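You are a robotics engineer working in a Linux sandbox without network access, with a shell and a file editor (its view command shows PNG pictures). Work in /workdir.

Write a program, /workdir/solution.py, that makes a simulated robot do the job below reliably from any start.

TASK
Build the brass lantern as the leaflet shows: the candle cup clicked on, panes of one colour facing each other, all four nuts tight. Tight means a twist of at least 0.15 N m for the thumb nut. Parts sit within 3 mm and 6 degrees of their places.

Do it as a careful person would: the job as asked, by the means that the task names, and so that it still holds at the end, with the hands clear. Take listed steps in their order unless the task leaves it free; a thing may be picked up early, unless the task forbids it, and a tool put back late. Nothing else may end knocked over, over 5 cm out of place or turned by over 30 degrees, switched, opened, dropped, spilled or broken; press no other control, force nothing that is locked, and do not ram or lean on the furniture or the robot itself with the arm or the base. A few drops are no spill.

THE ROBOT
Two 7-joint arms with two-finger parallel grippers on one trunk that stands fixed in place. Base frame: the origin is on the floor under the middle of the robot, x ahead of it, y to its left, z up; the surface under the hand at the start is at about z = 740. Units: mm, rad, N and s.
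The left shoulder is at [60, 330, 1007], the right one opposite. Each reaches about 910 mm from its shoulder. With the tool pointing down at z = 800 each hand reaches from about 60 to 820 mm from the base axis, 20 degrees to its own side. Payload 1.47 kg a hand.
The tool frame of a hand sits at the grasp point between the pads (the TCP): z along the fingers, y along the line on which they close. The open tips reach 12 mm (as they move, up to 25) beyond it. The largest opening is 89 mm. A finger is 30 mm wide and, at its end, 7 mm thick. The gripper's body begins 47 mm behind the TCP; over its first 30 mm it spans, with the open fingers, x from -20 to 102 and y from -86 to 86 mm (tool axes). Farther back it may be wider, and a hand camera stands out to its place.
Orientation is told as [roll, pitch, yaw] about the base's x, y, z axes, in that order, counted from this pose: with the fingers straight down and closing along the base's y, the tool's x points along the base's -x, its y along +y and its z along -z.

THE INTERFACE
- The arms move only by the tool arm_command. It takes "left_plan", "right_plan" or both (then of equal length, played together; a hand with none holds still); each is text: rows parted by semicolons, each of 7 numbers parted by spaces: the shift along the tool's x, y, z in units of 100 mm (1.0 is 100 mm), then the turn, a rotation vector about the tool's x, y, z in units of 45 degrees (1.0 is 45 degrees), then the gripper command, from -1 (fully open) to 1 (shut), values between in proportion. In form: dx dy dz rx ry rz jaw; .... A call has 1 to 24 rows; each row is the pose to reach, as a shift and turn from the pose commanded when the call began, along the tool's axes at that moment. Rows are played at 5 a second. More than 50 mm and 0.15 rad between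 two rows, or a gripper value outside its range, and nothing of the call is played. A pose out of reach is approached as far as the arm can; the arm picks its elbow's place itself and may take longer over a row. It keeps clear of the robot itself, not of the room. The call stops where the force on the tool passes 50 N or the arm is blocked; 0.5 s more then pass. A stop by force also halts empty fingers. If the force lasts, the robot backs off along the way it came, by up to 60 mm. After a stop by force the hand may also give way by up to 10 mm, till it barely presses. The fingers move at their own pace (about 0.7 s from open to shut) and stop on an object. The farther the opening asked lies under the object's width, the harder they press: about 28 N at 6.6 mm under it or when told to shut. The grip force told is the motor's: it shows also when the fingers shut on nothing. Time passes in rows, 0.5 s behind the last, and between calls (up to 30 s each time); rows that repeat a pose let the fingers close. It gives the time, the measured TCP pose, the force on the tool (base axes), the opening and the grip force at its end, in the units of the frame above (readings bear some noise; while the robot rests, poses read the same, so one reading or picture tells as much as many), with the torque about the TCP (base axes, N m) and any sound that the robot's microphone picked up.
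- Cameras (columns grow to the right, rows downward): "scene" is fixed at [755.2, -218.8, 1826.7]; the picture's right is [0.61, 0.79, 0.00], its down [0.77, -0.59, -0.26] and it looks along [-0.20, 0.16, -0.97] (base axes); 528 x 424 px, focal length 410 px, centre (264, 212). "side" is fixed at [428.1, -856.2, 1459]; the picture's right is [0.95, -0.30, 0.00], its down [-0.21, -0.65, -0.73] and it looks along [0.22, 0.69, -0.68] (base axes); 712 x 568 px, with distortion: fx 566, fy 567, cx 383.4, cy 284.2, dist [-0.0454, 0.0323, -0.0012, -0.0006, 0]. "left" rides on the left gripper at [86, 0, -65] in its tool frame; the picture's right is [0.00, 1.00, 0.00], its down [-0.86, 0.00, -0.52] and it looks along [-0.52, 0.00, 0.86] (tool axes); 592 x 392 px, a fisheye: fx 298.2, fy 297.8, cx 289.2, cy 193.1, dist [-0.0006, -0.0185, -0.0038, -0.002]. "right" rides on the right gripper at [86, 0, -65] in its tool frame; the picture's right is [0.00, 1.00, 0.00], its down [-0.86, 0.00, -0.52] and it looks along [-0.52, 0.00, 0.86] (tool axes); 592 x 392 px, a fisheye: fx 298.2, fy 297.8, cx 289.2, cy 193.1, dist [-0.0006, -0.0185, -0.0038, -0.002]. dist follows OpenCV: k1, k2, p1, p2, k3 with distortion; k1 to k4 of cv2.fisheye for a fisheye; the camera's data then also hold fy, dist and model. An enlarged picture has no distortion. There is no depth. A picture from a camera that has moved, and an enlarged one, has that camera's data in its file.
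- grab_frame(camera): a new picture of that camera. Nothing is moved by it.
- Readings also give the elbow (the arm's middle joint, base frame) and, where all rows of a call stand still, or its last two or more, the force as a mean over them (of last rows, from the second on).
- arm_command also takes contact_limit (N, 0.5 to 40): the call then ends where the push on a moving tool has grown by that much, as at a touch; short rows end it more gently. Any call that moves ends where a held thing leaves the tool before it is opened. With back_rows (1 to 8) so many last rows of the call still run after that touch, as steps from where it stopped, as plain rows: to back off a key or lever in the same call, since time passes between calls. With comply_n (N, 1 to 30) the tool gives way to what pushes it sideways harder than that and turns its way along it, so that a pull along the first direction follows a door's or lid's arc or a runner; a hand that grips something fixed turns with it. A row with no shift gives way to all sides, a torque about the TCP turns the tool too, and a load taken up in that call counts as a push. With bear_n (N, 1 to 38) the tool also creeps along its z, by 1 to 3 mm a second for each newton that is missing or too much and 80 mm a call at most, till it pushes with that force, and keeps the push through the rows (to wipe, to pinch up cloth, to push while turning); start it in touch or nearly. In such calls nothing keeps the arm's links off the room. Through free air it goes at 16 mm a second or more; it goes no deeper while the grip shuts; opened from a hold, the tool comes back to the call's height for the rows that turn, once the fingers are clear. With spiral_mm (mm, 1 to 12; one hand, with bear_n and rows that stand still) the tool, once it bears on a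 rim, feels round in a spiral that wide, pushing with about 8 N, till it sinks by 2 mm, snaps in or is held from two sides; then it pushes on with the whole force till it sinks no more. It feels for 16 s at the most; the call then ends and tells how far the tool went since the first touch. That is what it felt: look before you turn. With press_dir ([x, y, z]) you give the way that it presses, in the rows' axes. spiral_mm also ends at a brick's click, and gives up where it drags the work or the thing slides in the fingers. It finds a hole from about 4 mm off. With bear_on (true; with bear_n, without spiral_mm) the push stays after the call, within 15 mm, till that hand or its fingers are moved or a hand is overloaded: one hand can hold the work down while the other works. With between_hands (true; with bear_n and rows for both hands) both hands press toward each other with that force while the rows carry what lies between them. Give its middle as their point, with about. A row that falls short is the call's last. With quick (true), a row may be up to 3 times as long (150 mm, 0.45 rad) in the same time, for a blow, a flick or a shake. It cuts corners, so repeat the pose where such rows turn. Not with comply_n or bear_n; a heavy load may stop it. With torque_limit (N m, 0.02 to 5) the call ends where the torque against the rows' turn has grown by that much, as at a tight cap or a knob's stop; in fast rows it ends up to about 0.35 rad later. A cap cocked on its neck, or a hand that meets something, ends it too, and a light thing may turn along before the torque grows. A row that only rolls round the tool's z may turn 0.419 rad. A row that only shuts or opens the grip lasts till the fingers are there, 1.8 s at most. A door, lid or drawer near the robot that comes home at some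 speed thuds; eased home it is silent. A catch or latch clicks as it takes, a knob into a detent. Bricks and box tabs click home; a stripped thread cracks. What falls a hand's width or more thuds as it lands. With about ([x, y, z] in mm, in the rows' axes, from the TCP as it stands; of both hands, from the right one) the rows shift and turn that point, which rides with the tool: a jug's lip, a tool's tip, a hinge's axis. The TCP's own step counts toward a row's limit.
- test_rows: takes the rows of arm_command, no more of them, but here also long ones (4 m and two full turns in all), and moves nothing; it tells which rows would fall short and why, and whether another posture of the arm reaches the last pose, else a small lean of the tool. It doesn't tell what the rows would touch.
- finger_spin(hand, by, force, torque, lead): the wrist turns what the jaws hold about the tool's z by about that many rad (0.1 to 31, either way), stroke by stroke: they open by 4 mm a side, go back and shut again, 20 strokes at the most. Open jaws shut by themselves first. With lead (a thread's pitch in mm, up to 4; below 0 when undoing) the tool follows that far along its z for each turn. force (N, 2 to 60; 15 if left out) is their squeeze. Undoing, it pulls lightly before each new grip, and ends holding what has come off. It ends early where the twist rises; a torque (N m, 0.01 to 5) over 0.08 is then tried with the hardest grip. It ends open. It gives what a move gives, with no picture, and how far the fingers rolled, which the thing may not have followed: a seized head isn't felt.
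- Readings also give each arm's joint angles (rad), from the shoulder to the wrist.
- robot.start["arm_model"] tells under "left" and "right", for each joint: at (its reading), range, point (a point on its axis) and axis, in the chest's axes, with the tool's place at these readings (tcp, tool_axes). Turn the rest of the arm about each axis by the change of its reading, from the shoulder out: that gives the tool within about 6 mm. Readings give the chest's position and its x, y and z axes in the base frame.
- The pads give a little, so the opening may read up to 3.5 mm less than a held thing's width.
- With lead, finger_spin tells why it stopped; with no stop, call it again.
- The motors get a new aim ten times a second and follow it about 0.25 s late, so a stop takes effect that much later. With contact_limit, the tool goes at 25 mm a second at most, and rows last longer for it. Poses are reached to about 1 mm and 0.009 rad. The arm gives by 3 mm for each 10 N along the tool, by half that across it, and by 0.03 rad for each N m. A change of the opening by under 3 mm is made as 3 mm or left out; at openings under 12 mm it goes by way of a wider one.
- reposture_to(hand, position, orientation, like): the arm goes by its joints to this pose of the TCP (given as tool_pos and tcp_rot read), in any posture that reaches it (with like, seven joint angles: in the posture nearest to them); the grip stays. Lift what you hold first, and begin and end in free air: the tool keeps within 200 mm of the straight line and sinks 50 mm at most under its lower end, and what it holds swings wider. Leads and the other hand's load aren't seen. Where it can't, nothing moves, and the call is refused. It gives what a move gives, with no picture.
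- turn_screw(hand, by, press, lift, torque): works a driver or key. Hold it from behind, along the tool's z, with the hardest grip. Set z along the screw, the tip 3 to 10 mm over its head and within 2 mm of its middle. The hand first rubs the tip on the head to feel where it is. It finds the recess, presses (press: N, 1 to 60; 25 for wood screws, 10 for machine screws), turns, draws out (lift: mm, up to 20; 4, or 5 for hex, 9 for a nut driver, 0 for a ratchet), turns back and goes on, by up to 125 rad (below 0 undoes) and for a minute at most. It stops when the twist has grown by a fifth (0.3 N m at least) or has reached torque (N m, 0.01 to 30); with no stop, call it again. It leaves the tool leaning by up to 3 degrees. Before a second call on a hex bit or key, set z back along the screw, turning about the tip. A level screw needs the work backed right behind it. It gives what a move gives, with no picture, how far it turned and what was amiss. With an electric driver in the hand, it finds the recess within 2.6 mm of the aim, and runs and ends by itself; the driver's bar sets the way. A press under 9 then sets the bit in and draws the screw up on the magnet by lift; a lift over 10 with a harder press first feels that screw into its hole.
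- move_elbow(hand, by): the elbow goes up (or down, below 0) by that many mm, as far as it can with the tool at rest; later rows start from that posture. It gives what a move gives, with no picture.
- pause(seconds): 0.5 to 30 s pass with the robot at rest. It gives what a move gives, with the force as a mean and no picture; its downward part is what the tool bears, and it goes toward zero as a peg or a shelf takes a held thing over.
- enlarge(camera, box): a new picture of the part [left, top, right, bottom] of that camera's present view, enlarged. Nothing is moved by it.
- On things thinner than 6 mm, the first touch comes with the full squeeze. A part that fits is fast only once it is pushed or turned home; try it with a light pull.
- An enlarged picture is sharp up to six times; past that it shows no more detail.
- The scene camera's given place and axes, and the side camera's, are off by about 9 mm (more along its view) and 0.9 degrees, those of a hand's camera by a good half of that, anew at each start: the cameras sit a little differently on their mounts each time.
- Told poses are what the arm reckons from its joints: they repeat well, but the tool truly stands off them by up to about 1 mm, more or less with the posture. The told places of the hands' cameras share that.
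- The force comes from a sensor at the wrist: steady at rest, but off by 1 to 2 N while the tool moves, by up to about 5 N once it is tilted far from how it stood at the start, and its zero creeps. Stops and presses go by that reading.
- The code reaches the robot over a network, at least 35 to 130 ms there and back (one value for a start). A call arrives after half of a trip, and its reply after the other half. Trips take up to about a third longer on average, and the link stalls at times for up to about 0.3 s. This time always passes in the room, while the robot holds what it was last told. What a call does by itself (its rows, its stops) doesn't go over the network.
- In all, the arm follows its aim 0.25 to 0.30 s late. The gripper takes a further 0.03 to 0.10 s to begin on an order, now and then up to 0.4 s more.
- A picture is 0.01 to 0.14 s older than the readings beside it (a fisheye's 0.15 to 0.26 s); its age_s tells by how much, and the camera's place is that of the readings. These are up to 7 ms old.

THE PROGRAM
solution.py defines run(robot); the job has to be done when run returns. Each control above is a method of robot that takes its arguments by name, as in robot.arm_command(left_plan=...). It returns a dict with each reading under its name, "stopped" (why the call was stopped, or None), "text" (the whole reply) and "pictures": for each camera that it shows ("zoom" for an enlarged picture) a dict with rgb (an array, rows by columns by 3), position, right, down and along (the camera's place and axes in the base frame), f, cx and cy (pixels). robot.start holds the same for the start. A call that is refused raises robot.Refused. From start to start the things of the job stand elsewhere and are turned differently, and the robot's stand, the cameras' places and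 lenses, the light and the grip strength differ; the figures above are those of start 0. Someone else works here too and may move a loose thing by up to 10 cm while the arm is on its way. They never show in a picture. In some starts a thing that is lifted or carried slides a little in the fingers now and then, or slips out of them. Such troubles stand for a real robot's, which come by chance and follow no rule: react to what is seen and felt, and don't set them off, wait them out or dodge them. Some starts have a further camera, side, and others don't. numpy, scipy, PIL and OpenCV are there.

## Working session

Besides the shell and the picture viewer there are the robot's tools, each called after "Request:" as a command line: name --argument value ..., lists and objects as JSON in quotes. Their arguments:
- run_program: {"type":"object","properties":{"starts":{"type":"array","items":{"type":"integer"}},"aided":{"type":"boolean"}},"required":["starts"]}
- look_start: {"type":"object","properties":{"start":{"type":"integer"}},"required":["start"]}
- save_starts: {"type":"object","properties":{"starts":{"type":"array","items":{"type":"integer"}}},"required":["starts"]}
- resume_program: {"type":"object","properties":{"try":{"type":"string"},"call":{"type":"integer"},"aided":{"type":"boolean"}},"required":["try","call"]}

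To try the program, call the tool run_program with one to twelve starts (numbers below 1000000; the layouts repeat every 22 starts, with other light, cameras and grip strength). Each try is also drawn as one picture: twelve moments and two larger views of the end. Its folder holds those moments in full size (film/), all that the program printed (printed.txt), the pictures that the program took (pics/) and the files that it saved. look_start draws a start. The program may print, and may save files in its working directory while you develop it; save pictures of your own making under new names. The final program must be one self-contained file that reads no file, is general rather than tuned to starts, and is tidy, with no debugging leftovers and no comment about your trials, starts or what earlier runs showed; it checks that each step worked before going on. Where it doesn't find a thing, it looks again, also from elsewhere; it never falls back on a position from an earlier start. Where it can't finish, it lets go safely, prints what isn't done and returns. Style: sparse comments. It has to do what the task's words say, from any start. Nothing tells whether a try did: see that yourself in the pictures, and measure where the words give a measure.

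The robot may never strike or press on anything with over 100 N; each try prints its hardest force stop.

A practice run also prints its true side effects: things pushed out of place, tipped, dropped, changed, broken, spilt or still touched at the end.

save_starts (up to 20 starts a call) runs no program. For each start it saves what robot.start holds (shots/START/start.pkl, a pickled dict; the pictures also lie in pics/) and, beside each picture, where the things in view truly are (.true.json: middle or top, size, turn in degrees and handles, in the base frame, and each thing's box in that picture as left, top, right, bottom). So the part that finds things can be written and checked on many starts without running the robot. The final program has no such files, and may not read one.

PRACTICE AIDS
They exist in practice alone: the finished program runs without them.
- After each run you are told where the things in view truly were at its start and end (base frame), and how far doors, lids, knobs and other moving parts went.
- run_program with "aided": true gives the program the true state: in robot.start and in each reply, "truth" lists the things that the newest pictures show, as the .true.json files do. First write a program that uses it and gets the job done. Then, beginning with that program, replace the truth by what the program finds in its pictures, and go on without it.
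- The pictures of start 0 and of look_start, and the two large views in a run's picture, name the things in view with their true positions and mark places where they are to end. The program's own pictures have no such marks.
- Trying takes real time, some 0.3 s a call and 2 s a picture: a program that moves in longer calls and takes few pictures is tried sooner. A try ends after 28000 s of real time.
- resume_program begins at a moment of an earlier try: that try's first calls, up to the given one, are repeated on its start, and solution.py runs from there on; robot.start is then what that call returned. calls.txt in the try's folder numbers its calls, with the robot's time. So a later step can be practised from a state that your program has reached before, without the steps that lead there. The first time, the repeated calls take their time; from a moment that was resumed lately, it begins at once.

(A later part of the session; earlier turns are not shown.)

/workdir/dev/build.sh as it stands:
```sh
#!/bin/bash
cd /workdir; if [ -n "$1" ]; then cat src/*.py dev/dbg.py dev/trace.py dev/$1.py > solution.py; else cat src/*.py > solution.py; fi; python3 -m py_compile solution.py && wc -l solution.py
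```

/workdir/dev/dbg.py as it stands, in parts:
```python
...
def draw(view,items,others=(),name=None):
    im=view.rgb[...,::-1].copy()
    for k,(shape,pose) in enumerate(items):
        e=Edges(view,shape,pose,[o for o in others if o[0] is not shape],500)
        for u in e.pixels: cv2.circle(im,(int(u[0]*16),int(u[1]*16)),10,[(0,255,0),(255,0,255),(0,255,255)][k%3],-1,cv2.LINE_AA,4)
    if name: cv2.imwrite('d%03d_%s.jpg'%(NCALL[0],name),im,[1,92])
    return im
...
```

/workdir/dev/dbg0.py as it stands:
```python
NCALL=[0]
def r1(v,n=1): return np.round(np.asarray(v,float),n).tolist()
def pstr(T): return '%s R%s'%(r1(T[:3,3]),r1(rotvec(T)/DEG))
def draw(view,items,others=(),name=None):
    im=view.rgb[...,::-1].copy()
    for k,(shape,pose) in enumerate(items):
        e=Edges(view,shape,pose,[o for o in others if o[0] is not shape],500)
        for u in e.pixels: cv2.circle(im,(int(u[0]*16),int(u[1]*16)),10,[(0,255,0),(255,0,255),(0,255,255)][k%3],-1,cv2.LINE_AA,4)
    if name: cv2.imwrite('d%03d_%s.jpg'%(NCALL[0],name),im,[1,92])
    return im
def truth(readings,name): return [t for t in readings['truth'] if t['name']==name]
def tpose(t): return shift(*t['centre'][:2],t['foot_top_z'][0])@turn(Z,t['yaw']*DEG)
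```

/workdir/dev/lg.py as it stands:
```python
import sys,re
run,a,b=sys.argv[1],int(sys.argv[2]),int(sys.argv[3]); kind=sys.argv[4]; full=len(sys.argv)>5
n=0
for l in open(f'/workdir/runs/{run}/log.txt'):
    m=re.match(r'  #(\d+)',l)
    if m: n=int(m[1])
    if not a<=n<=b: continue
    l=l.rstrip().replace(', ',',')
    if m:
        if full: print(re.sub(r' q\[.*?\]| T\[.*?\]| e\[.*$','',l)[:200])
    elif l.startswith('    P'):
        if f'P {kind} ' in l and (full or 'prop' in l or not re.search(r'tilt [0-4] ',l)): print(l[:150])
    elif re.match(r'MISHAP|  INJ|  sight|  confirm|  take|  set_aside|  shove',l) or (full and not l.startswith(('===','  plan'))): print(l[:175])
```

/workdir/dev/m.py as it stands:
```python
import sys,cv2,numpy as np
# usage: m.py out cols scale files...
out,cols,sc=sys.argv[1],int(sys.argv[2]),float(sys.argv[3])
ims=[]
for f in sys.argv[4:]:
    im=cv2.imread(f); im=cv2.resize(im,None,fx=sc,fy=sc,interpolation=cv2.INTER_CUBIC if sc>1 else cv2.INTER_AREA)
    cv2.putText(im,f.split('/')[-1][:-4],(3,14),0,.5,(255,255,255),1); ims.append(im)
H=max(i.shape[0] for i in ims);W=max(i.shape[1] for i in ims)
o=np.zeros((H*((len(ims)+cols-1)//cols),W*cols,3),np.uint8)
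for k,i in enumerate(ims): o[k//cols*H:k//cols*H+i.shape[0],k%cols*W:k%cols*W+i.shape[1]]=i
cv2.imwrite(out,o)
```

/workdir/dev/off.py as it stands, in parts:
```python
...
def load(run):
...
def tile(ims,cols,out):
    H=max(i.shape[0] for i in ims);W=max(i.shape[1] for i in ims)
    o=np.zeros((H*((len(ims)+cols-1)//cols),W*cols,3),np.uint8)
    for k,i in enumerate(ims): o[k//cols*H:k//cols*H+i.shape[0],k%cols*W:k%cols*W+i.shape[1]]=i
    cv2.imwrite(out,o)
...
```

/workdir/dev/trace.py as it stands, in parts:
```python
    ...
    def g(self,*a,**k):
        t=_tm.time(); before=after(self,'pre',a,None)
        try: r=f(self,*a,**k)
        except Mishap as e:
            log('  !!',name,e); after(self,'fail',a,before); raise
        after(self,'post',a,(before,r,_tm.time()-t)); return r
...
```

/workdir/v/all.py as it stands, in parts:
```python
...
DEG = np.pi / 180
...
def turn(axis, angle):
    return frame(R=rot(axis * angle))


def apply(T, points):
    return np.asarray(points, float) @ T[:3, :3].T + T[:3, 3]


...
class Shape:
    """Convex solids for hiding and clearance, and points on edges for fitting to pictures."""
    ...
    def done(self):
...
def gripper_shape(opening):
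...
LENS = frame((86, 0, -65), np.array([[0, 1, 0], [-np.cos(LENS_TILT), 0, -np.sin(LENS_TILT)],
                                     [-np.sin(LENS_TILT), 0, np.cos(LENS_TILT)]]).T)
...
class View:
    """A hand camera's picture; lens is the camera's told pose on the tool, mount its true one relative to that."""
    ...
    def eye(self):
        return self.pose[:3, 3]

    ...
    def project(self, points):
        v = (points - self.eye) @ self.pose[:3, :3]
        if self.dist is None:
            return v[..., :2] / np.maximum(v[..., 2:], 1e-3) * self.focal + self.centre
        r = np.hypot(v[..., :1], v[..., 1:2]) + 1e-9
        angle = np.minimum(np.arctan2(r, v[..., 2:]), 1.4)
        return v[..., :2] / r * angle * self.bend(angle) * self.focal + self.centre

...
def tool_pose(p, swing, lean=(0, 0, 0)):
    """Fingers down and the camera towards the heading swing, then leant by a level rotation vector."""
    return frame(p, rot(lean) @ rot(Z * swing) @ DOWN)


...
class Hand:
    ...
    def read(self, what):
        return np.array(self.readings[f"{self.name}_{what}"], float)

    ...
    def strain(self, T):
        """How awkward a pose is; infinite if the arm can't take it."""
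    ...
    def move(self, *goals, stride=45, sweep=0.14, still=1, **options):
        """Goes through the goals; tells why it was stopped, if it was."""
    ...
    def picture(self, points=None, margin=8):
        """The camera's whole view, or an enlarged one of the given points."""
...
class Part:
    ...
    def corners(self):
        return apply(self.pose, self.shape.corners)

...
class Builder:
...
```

View /workdir/v/a.png

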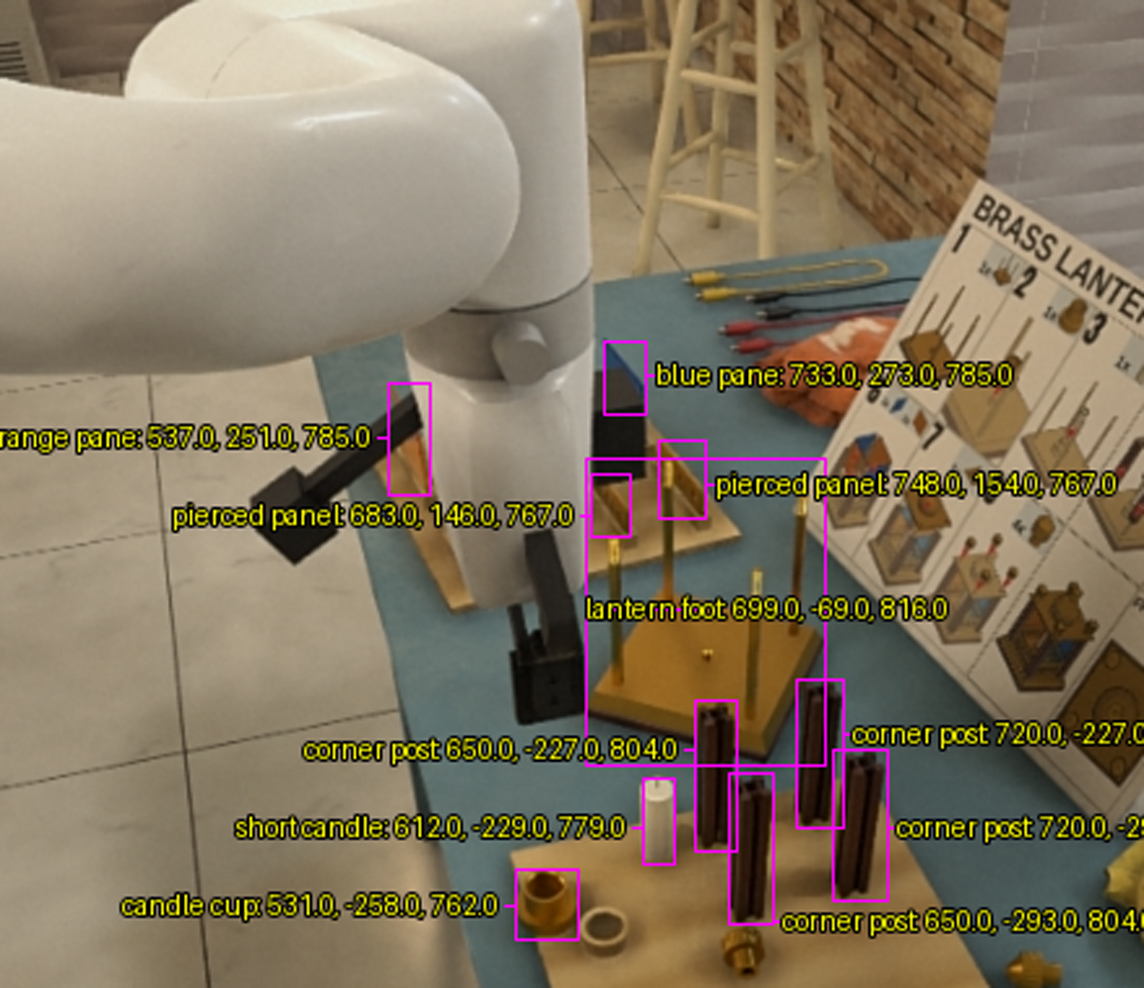

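```bash
cd /workdir; cat > dev/e12.py <<'E'
def run(robot):
    b=Builder(robot); l,r=b.hands; out=[]
    r.move(tool_pose((420,-330,1020),np.pi/2))
    T=tool_pose((420,-330,1000),np.pi/2)@turn(Y,75*DEG); print(r.strain(T)); print(r.move(T,still=2))
    for k,sw in enumerate((0,-45,-90,45,90)):
        l.width=0
        print(l.move(tool_pose((420,-20,990),sw*DEG),still=3))
        v=r.picture(apply(l.pose,gripper_shape(0).corners[gripper_shape(0).corners[:,2]>-220]),10)
        out.append((v.rgb,v.pose,v.focal,v.centre,l.pose))
        draw(v,[(gripper_shape(0),l.pose)],name='g')
    _pk.dump(out,open('g.pkl','wb'))
E
dev/build.sh e12
```

```text
2392 solution.py
```

Request:
run_program --starts '[0]' --aided true

```text
start 0: the program ran to its end; ended at 30 s after 14 calls; force stops 0; side effects: none; picture: runs/024_start0/film.png
truly, at the start (base frame, mm): lantern foot middle [699.0, -69.0, 816.0], turned 142.0 degrees; short candle middle [612.0, -229.0, 779.0], turned 161.0 degrees; corner post middle [720.0, -293.0, 804.0], turned -90.0 degrees; pierced panel middle [552.0, 132.0, 767.0], turned -84.0 degrees; orange pane middle [537.0, 251.0, 785.0], turned -84.0 degrees; corner post middle [720.0, -227.0, 804.0], turned -90.0 degrees; pierced panel middle [617.0, 139.0, 767.0], turned -84.0 degrees; blue pane middle [606.0, 259.0, 785.0], turned -84.0 degrees; corner post middle [650.0, -227.0, 804.0], turned -90.0 degrees; pierced panel middle [683.0, 146.0, 767.0], turned -84.0 degrees; orange pane middle [668.0, 265.0, 785.0], turned -84.0 degrees; corner post middle [650.0, -293.0, 804.0], turned -90.0 degrees; pierced panel middle [748.0, 154.0, 767.0], turned -84.0 degrees; blue pane middle [733.0, 273.0, 785.0], turned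 -84.0 degrees; domed roof middle [588.0, -437.0, 786.0], turned 176.0 degrees; candle cup middle [531.0, -258.0, 762.0], turned -16.0 degrees
truly, at the end (base frame, mm): lantern foot middle [699.0, -69.0, 816.0], turned 142.0 degrees; short candle middle [612.0, -229.0, 779.0], turned 161.0 degrees; corner post middle [720.0, -293.0, 804.0], turned -90.0 degrees; pierced panel middle [552.0, 132.0, 767.0], turned -84.0 degrees; orange pane middle [537.0, 251.0, 785.0], turned -84.0 degrees; corner post middle [720.0, -227.0, 804.0], turned -90.0 degrees; pierced panel middle [617.0, 139.0, 767.0], turned -84.0 degrees; blue pane middle [606.0, 259.0, 785.0], turned -84.0 degrees; corner post middle [650.0, -227.0, 804.0], turned -90.0 degrees; pierced panel middle [683.0, 146.0, 767.0], turned -84.0 degrees; orange pane middle [668.0, 265.0, 785.0], turned -84.0 degrees; corner post middle [650.0, -293.0, 804.0], turned -90.0 degrees; pierced panel middle [748.0, 154.0, 767.0], turned -84.0 degrees; blue pane middle [733.0, 273.0, 785.0], turned -84.0 degrees; domed roof middle [588.0, -437.0, 786.0], turned 176.0 degrees; candle cup middle [531.0, -258.0, 762.0], turned -16.0 degrees
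1.9650346311208875
None
None
None
None
None
None
```

```bash
cd /workdir; python3 dev/m.py v/a.png 3 0.9 runs/024_start0/d0*_g.jpg
```

```text
(no output)
```

View /workdir/v/a.png

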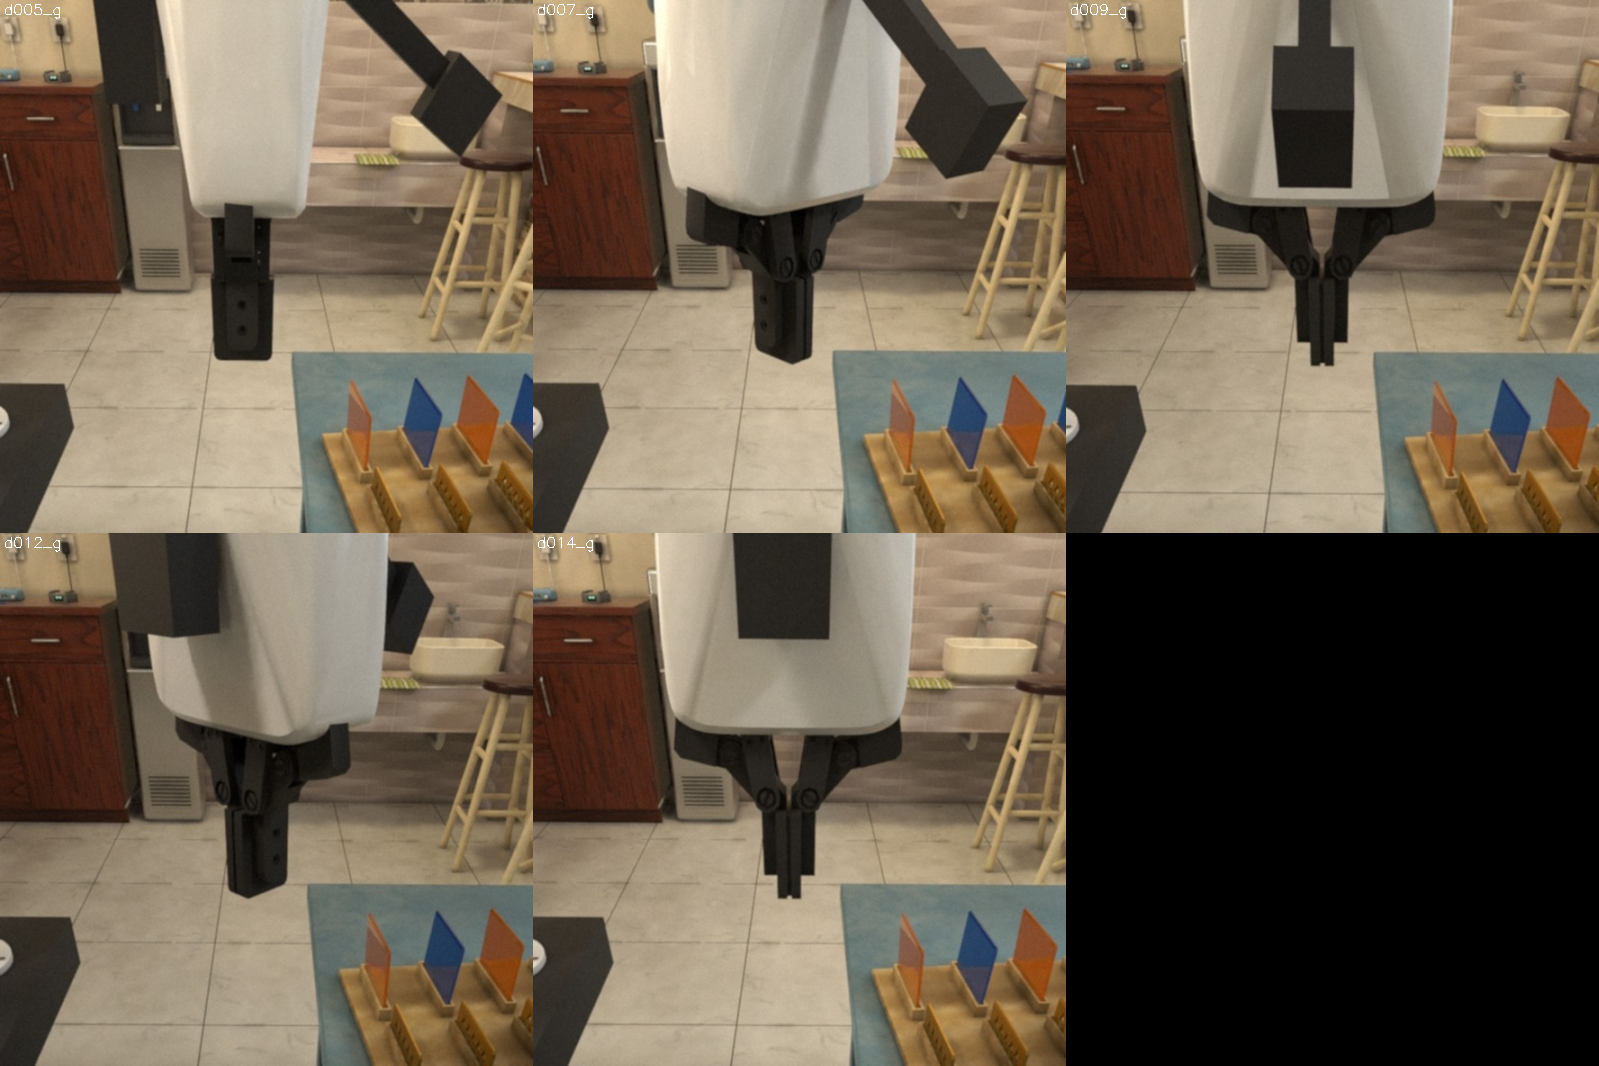

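```bash
cd /workdir; cat > dev/t47.py <<'E'
exec(open('/workdir/dev/off.py').read())
ims=[]
box=Shape().box((-73,-18,-160),(-38,18,-100),edges=True).done()
for rgb,pose,focal,centre,T in pickle.load(open('/workdir/runs/024_start0/g.pkl','rb')):
    v=View(dict(rgb=rgb,f=focal[0],fy=focal[1],cx=centre[0]+.5,cy=centre[1]+.5,position=pose[:3,3],right=pose[:3,0],down=pose[:3,1],along=pose[:3,2]),LENS,np.eye(4))
    im=rgb[...,::-1].copy(); im=(255*(im/255)**0.6).astype(np.uint8)
    for s,c in ((gripper_shape(0),(0,255,0)),(box,(255,0,255))):
        for _,_,co in s.solids:
            cv2.polylines(im,[cv2.convexHull(v.project(apply(T,co)).round().astype(np.int32))],True,c,1)
    ims.append(im)
tile([ims[i] for i in (0,2,3,4)],2,'a.png')
E
python3 dev/t47.py
```

```text
(no output)
```

View /workdir/v/a.png

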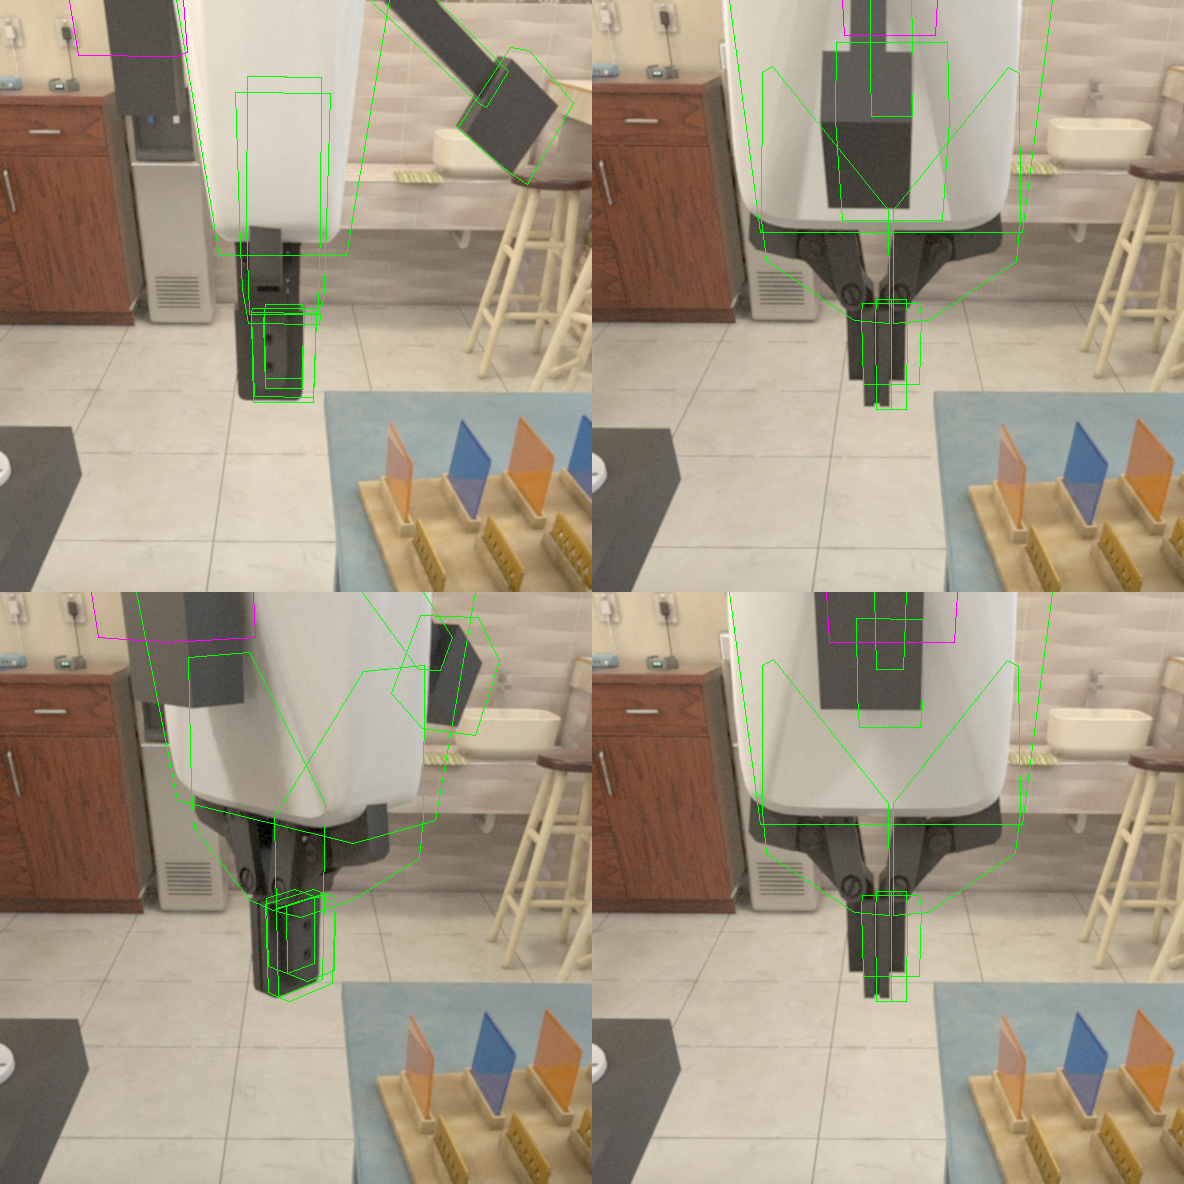

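```bash
cd /workdir; sed -i 's/box((-73,-18,-160),(-38,18,-100)/box((-56,-16,-160),(-30,16,-82)/; s/    im=rgb/    v.centre=v.centre+[-14,-6]; im=rgb/' dev/t47.py; python3 dev/t47.py
```

```text
(no output)
```

View /workdir/v/a.png

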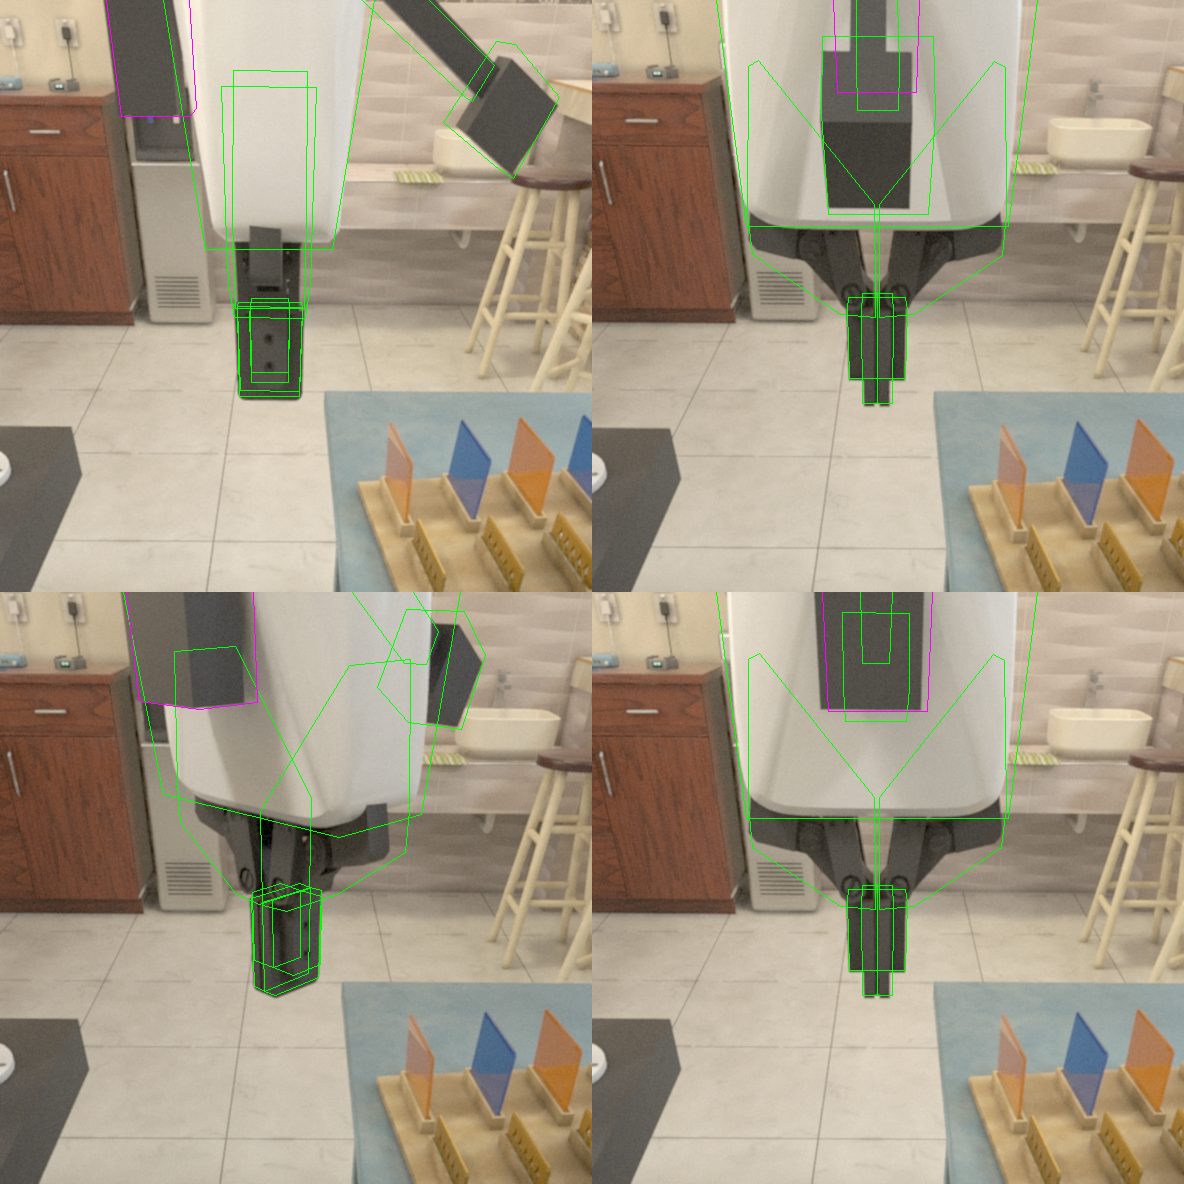

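```bash
cd /workdir; python3 dev/lg.py 023_start70 270 480 panel | cut -c1-170 | head -40; grep -h 'SHOVE pre' runs/023_start70/log.txt | cut -c1-130 | head -8; echo; python3 dev/lg.py 023_start71 381 480 pane | cut -c1-170;  echo; python3 dev/lg.py 023_start72 420 600 pane | cut -c1-170; grep -c INJ runs/023_*/log.txt; grep -h 'HANDOVER post\|HANDOVER fail' runs/023_start6[789]/log.txt runs/023_start7[12]/log.txt | cut -c1-140
```

```text
    P panel brass  [511.0,62.9,750.7] 0.71 tilt 70 truth d[0.0,-0.1,1.7] yaw -98.0 tilt 110 z[739.0,758.0]
  sight panel [527.9,61.1,755.3] R[-86.2,-77.7,51.8] scores [0.77] truth d[0.2,0.7,0.3] yaw -98.0 tilt 110 z[739.0,758.0]
MISHAP 285 try 2 the panel can't be gripped or pushed
    P panel brass  [510.8,63.0,750.4] 0.65 tilt 70 truth d[-0.2,-0.0,1.4] yaw -98.0 tilt 110 z[739.0,758.0]
  sight panel [527.9,61.1,755.5] R[-86.3,-77.8,51.6] scores [0.77] truth d[0.2,0.7,0.4] yaw -98.0 tilt 110 z[739.0,758.0]
MISHAP 304 try 3 the panel can't be gripped or pushed
    P panel brass  [511.2,63.1,750.8] 0.62 tilt 69 truth d[0.2,0.1,1.8] yaw -98.0 tilt 110 z[739.0,758.0]
  sight panel [494.4,66.3,743.2] R[58.9,48.2,72.6] scores [0.76] truth d[0.1,0.7,0.3] yaw -98.0 tilt 110 z[739.0,758.0]
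MISHAP 324 try 4 the panel can't be gripped or pushed
    P panel brass  [511.2,62.8,751.2] 0.57 tilt 69 truth d[0.2,-0.2,2.2] yaw -98.0 tilt 110 z[739.0,758.0]
  sight panel [494.4,66.2,743.1] R[58.8,48.1,72.6] scores [0.77] truth d[0.2,0.7,0.2] yaw -98.0 tilt 110 z[739.0,758.0]
MISHAP 343 try 5 the panel can't be gripped or pushed
    P panel brass  [511.1,62.9,750.6] 0.55 tilt 70 truth d[0.1,-0.1,1.6] yaw -98.0 tilt 110 z[739.0,758.0]
  sight panel [528.2,60.9,755.5] R[-86.3,-77.8,51.6] scores [0.77] truth d[0.4,0.5,0.4] yaw -98.0 tilt 110 z[739.0,758.0]
MISHAP 362 try 6 the panel can't be gripped or pushed
    P panel brass  [511.1,63.0,750.9] 0.49 tilt 69 truth d[0.1,-0.0,1.9] yaw -98.0 tilt 110 z[739.0,758.0]
  sight panel [494.5,66.2,743.0] R[58.9,48.2,72.5] scores [0.77] truth d[0.2,0.6,0.1] yaw -98.0 tilt 110 z[739.0,758.0]
MISHAP 381 try 7 the panel can't be gripped or pushed
    P panel brass  [511.2,62.6,752.0] 0.42 tilt 69 truth d[0.2,-0.4,3.0] yaw -98.0 tilt 110 z[739.0,758.0]
  sight panel [494.5,66.3,743.1] R[58.9,48.1,72.6] scores [0.75] truth d[0.2,0.7,0.3] yaw -98.0 tilt 110 z[739.0,758.0]
MISHAP 400 try 8 the panel can't be gripped or pushed
    P panel brass  [510.8,63.1,750.1] 0.40 tilt 70 truth d[-0.2,0.1,1.1] yaw -98.0 tilt 110 z[739.0,758.0]
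MISHAP 415 try 9 the panel can't be gripped or pushed
    P panel brass  [511.1,62.8,750.7] 0.38 tilt 69 truth d[0.1,-0.2,1.7] yaw -98.0 tilt 110 z[739.0,758.0]
  sight panel [527.4,60.6,755.2] R[-86.5,-77.9,51.5] scores [0.78] truth d[-0.3,0.2,-0.0] yaw -98.0 tilt 110 z[739.0,758.0]
MISHAP 434 try 10 the panel can't be gripped or pushed
SHOVE pre 267 panel [511.2, 63.6, 749.4] truth d[0.2, 0.6, 0.4] yaw -98.0 tilt 110 z[739.0, 758.0]
SHOVE pre 285 panel [511.2, 63.7, 749.3] truth d[0.2, 0.7, 0.3] yaw -98.0 tilt 110 z[739.0, 758.0]
SHOVE pre 304 panel [511.2, 63.7, 749.4] truth d[0.2, 0.7, 0.4] yaw -98.0 tilt 110 z[739.0, 758.0]
SHOVE pre 324 panel [511.1, 63.7, 749.3] truth d[0.1, 0.7, 0.3] yaw -98.0 tilt 110 z[739.0, 758.0]
SHOVE pre 343 panel [511.2, 63.7, 749.2] truth d[0.2, 0.7, 0.2] yaw -98.0 tilt 110 z[739.0, 758.0]
SHOVE pre 362 panel [511.4, 63.5, 749.4] truth d[0.4, 0.5, 0.4] yaw -98.0 tilt 110 z[739.0, 758.0]
SHOVE pre 381 panel [511.2, 63.6, 749.1] truth d[0.2, 0.6, 0.1] yaw -98.0 tilt 110 z[739.0, 758.0]
SHOVE pre 400 panel [511.2, 63.7, 749.3] truth d[0.2, 0.7, 0.3] yaw -98.0 tilt 110 z[739.0, 758.0]

  sight pane [751.3,318.3,748.6] R[-2.2,-2.2,90.9] scores [0.74] truth d[0.6,0.2,-0.4] yaw -89.0 tilt 3 z[749.0,822.0]
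  take -> ('left','[-0.0,0.0,72.6] R[0.0,180.0,0.0]') 6.9s
  confirm pane [0.77] best 0.77 [-0.1,0.5,-0.0] R[-0.3,0.1,-0.1] n [96,95] truth d[-1.0,-0.4,0.4] yaw 36.0 tilt 0 z[800.0,872.0]
MISHAP 407 try 1 the pane had to be pushed free
    P pane blue  [577.2,407.3,748.4] 0.71 tilt 89 truth d[0.2,0.3,1.4] yaw -93.0 tilt 90 z[740.0,754.0]
  sight pane [613.1,406.8,748.3] R[-76.3,-63.7,72.1] scores [0.7] truth d[0.1,1.7,1.0] yaw -93.0 tilt 90 z[740.0,754.0]
  take -> ('left','[34.2,-35.8,5.7] R[-20.6,-116.2,-116.1]') 12.6s
  take -> ('right','[-13.0,0.0,78.6] R[0.0,180.0,0.0]') 0.0s
MISHAP 444 try 2 the right hand was stopped: fell short
  take -> ('right','[-13.0,0.0,78.6] R[0.0,180.0,0.0]') 0.0s
MISHAP 446 try 3 the right hand was stopped: fell short
  take -> ('right','[-13.0,0.0,78.6] R[0.0,180.0,0.0]') 0.0s
MISHAP 448 try 4 the right hand was stopped: fell short
  take -> ('right','[-13.0,0.0,78.6] R[0.0,180.0,0.0]') 0.0s
MISHAP 450 try 5 the right hand was stopped: fell short
  take -> ('right','[-13.0,0.0,78.6] R[0.0,180.0,0.0]') 0.0s
MISHAP 452 try 6 the right hand was stopped: fell short
  take -> ('right','[-13.0,0.0,78.6] R[0.0,180.0,0.0]') 0.0s
  confirm pane [0.68] best 0.68 [0.0,0.4,-0.0] R[0.0,-0.0,-0.3] n [93,101] truth d[-1.0,0.3,0.4] yaw 35.0 tilt 0 z[800.0,872.0]

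  INJECTED drop of pane [687.4,281.8,873.6]
MISHAP 422 try 1 the pane slipped out of the fingers
    P pane blue propped [688.3,369.8,762.0] 0.72 tilt 75 truth d[0.3,0.8,1.0] yaw -103.0 tilt 75 z[748.0,774.0]
  sight pane [722.1,362.2,752.3] R[50.3,-67.7,-84.3] scores [0.76] truth d[0.3,1.4,0.5] yaw -103.0 tilt 75 z[748.0,774.0]
MISHAP 450 try 2 the fingers missed the pane
    P pane blue propped [691.6,371.4,761.0] 0.63 tilt 76 truth d[0.6,0.4,1.0] yaw -101.0 tilt 75 z[748.0,773.0]
MISHAP 470 try 3 the pane had to be pushed free
    P pane blue propped [691.4,371.2,761.3] 0.59 tilt 104 truth d[0.4,0.2,1.3] yaw -101.0 tilt 75 z[748.0,773.0]
MISHAP 493 try 4 the pane had to be pushed free
    P pane blue  [688.8,200.4,747.4] 0.73 tilt 90 truth d[0.8,0.4,0.4] yaw -91.0 tilt 90 z[740.0,754.0]
  sight pane [724.8,200.4,748.3] R[-65.2,-72.0,63.5] scores [0.75] truth d[0.8,1.0,1.0] yaw -91.0 tilt 90 z[740.0,754.0]
MISHAP 520 try 5 the fingers missed the pane
    P pane blue  [709.0,198.8,747.5] 0.72 tilt 90 truth d[1.0,0.8,0.5] yaw -93.0 tilt 90 z[740.0,754.0]
  sight pane [744.8,197.0,747.7] R[-66.3,-70.0,61.7] scores [0.75] truth d[0.9,1.2,0.6] yaw -93.0 tilt 90 z[740.0,754.0]
MISHAP 545 try 6 the fingers missed the pane
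    P pane blue  [730.7,198.4,747.5] 0.62 tilt 90 truth d[0.7,0.4,0.5] yaw -93.0 tilt 90 z[740.0,754.0]
  sight pane [766.4,195.3,747.7] R[-65.5,-70.1,61.3] scores [0.77] truth d[0.5,-0.6,0.8] yaw -93.0 tilt 90 z[740.0,754.0]
  take -> ('left','[33.4,36.4,6.5] R[89.0,15.7,-15.7]') 9.7s
  take -> ('right','[-13.0,-0.0,78.6] R[180.0,0.0,0.0]') 0.0s
  confirm pane [0.72] best 0.72 [0.1,0.4,-0.2] R[-0.3,-0.1,0.3] n [72,104] truth d[-1.1,-1.2,1.4] yaw 176.0 tilt 180 z[800.0,872.0]
runs/023_start66/log.txt:2
runs/023_start67/log.txt:4
runs/023_start68/log.txt:2
runs/023_start69/log.txt:3
runs/023_start70/log.txt:1
runs/023_start71/log.txt:3
runs/023_start72/log.txt:2
runs/023_start73/log.txt:0
HANDOVER post 320 panel ['left', 'right'] [689.6, 130.5, 829.8] truth d[0.6, 0.5, 2.8] yaw -14.0 tilt 44 z[802.0, 851.0]
HANDOVER fail 374 pane ['right', 'left'] [579.1, 233.7, 846.1] truth d[-6.9, 2.7, 82.1] yaw -144.0 tilt 90 z[762.0, 765.0]
HANDOVER post 408 pane ['right', 'left'] [568.6, 175.9, 828.3] truth d[-0.4, -0.1, -0.7] yaw -148.0 tilt 55 z[795.0, 863.0]
HANDOVER fail 465 pane ['left', 'right'] [619.1, 221.7, 765.2] truth d[3.1, -2.3, 1.2] yaw -100.0 tilt 90 z[762.0, 765.0]
HANDOVER post 499 pane ['left', 'right'] [569.6, 177.6, 870.0] truth d[-1.4, 1.6, -0.0] yaw 5.0 tilt 135 z[833.0, 907.0]
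HANDOVER fail 291 panel ['left', 'right'] [574.9, 231.4, 750.4] truth d[0.9, 0.4, -0.6] yaw -89.0 tilt 90 z[749.0, 752.0]
HANDOVER post 329 panel ['left', 'right'] [566.8, 202.1, 830.0] truth d[0.8, 0.1, -1.0] yaw -17.0 tilt 35 z[807.0, 855.0]
HANDOVER fail 401 pane ['right', 'left'] [571.9, 276.0, 761.8] truth d[-0.1, -0.0, 0.8] yaw -81.0 tilt 75 z[748.0, 773.0]
HANDOVER post 441 pane ['right', 'left'] [571.8, 185.9, 829.7] truth d[-1.2, -0.1, 0.7] yaw 31.0 tilt 55 z[795.0, 863.0]
HANDOVER fail 261 panel ['left'] [566.0, 285.1, 751.6] truth d[1.0, 0.1, 0.6] yaw -93.0 tilt 90 z[749.0, 752.0]
HANDOVER post 300 panel ['left'] [637.8, -121.1, 868.6] truth d[-0.2, -0.1, 0.6] yaw -143.0 tilt 136 z[843.0, 892.0]
HANDOVER fail 450 pane ['left', 'right'] [688.3, 370.4, 761.5] truth d[-2.7, -0.6, 1.5] yaw -101.0 tilt 75 z[748.0, 773.0]
HANDOVER fail 465 pane ['left', 'right'] [691.6, 371.4, 761.0] truth d[0.6, 0.4, 1.0] yaw -101.0 tilt 75 z[748.0, 773.0]
HANDOVER fail 488 pane ['left', 'right'] [691.4, 371.2, 761.3] truth d[0.4, 0.2, 1.3] yaw -101.0 tilt 75 z[748.0, 773.0]
HANDOVER fail 520 pane ['left', 'right'] [688.8, 201.0, 748.0] truth d[-19.2, 3.0, 1.0] yaw -93.0 tilt 90 z[740.0, 754.0]
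HANDOVER fail 545 pane ['left', 'right'] [708.9, 199.2, 747.6] truth d[-21.1, 1.2, 0.6] yaw -93.0 tilt 90 z[740.0, 754.0]
HANDOVER post 578 pane ['left', 'right'] [697.5, 192.9, 829.5] truth d[-0.5, -0.1, -0.5] yaw 174.0 tilt 135 z[793.0, 867.0]
```

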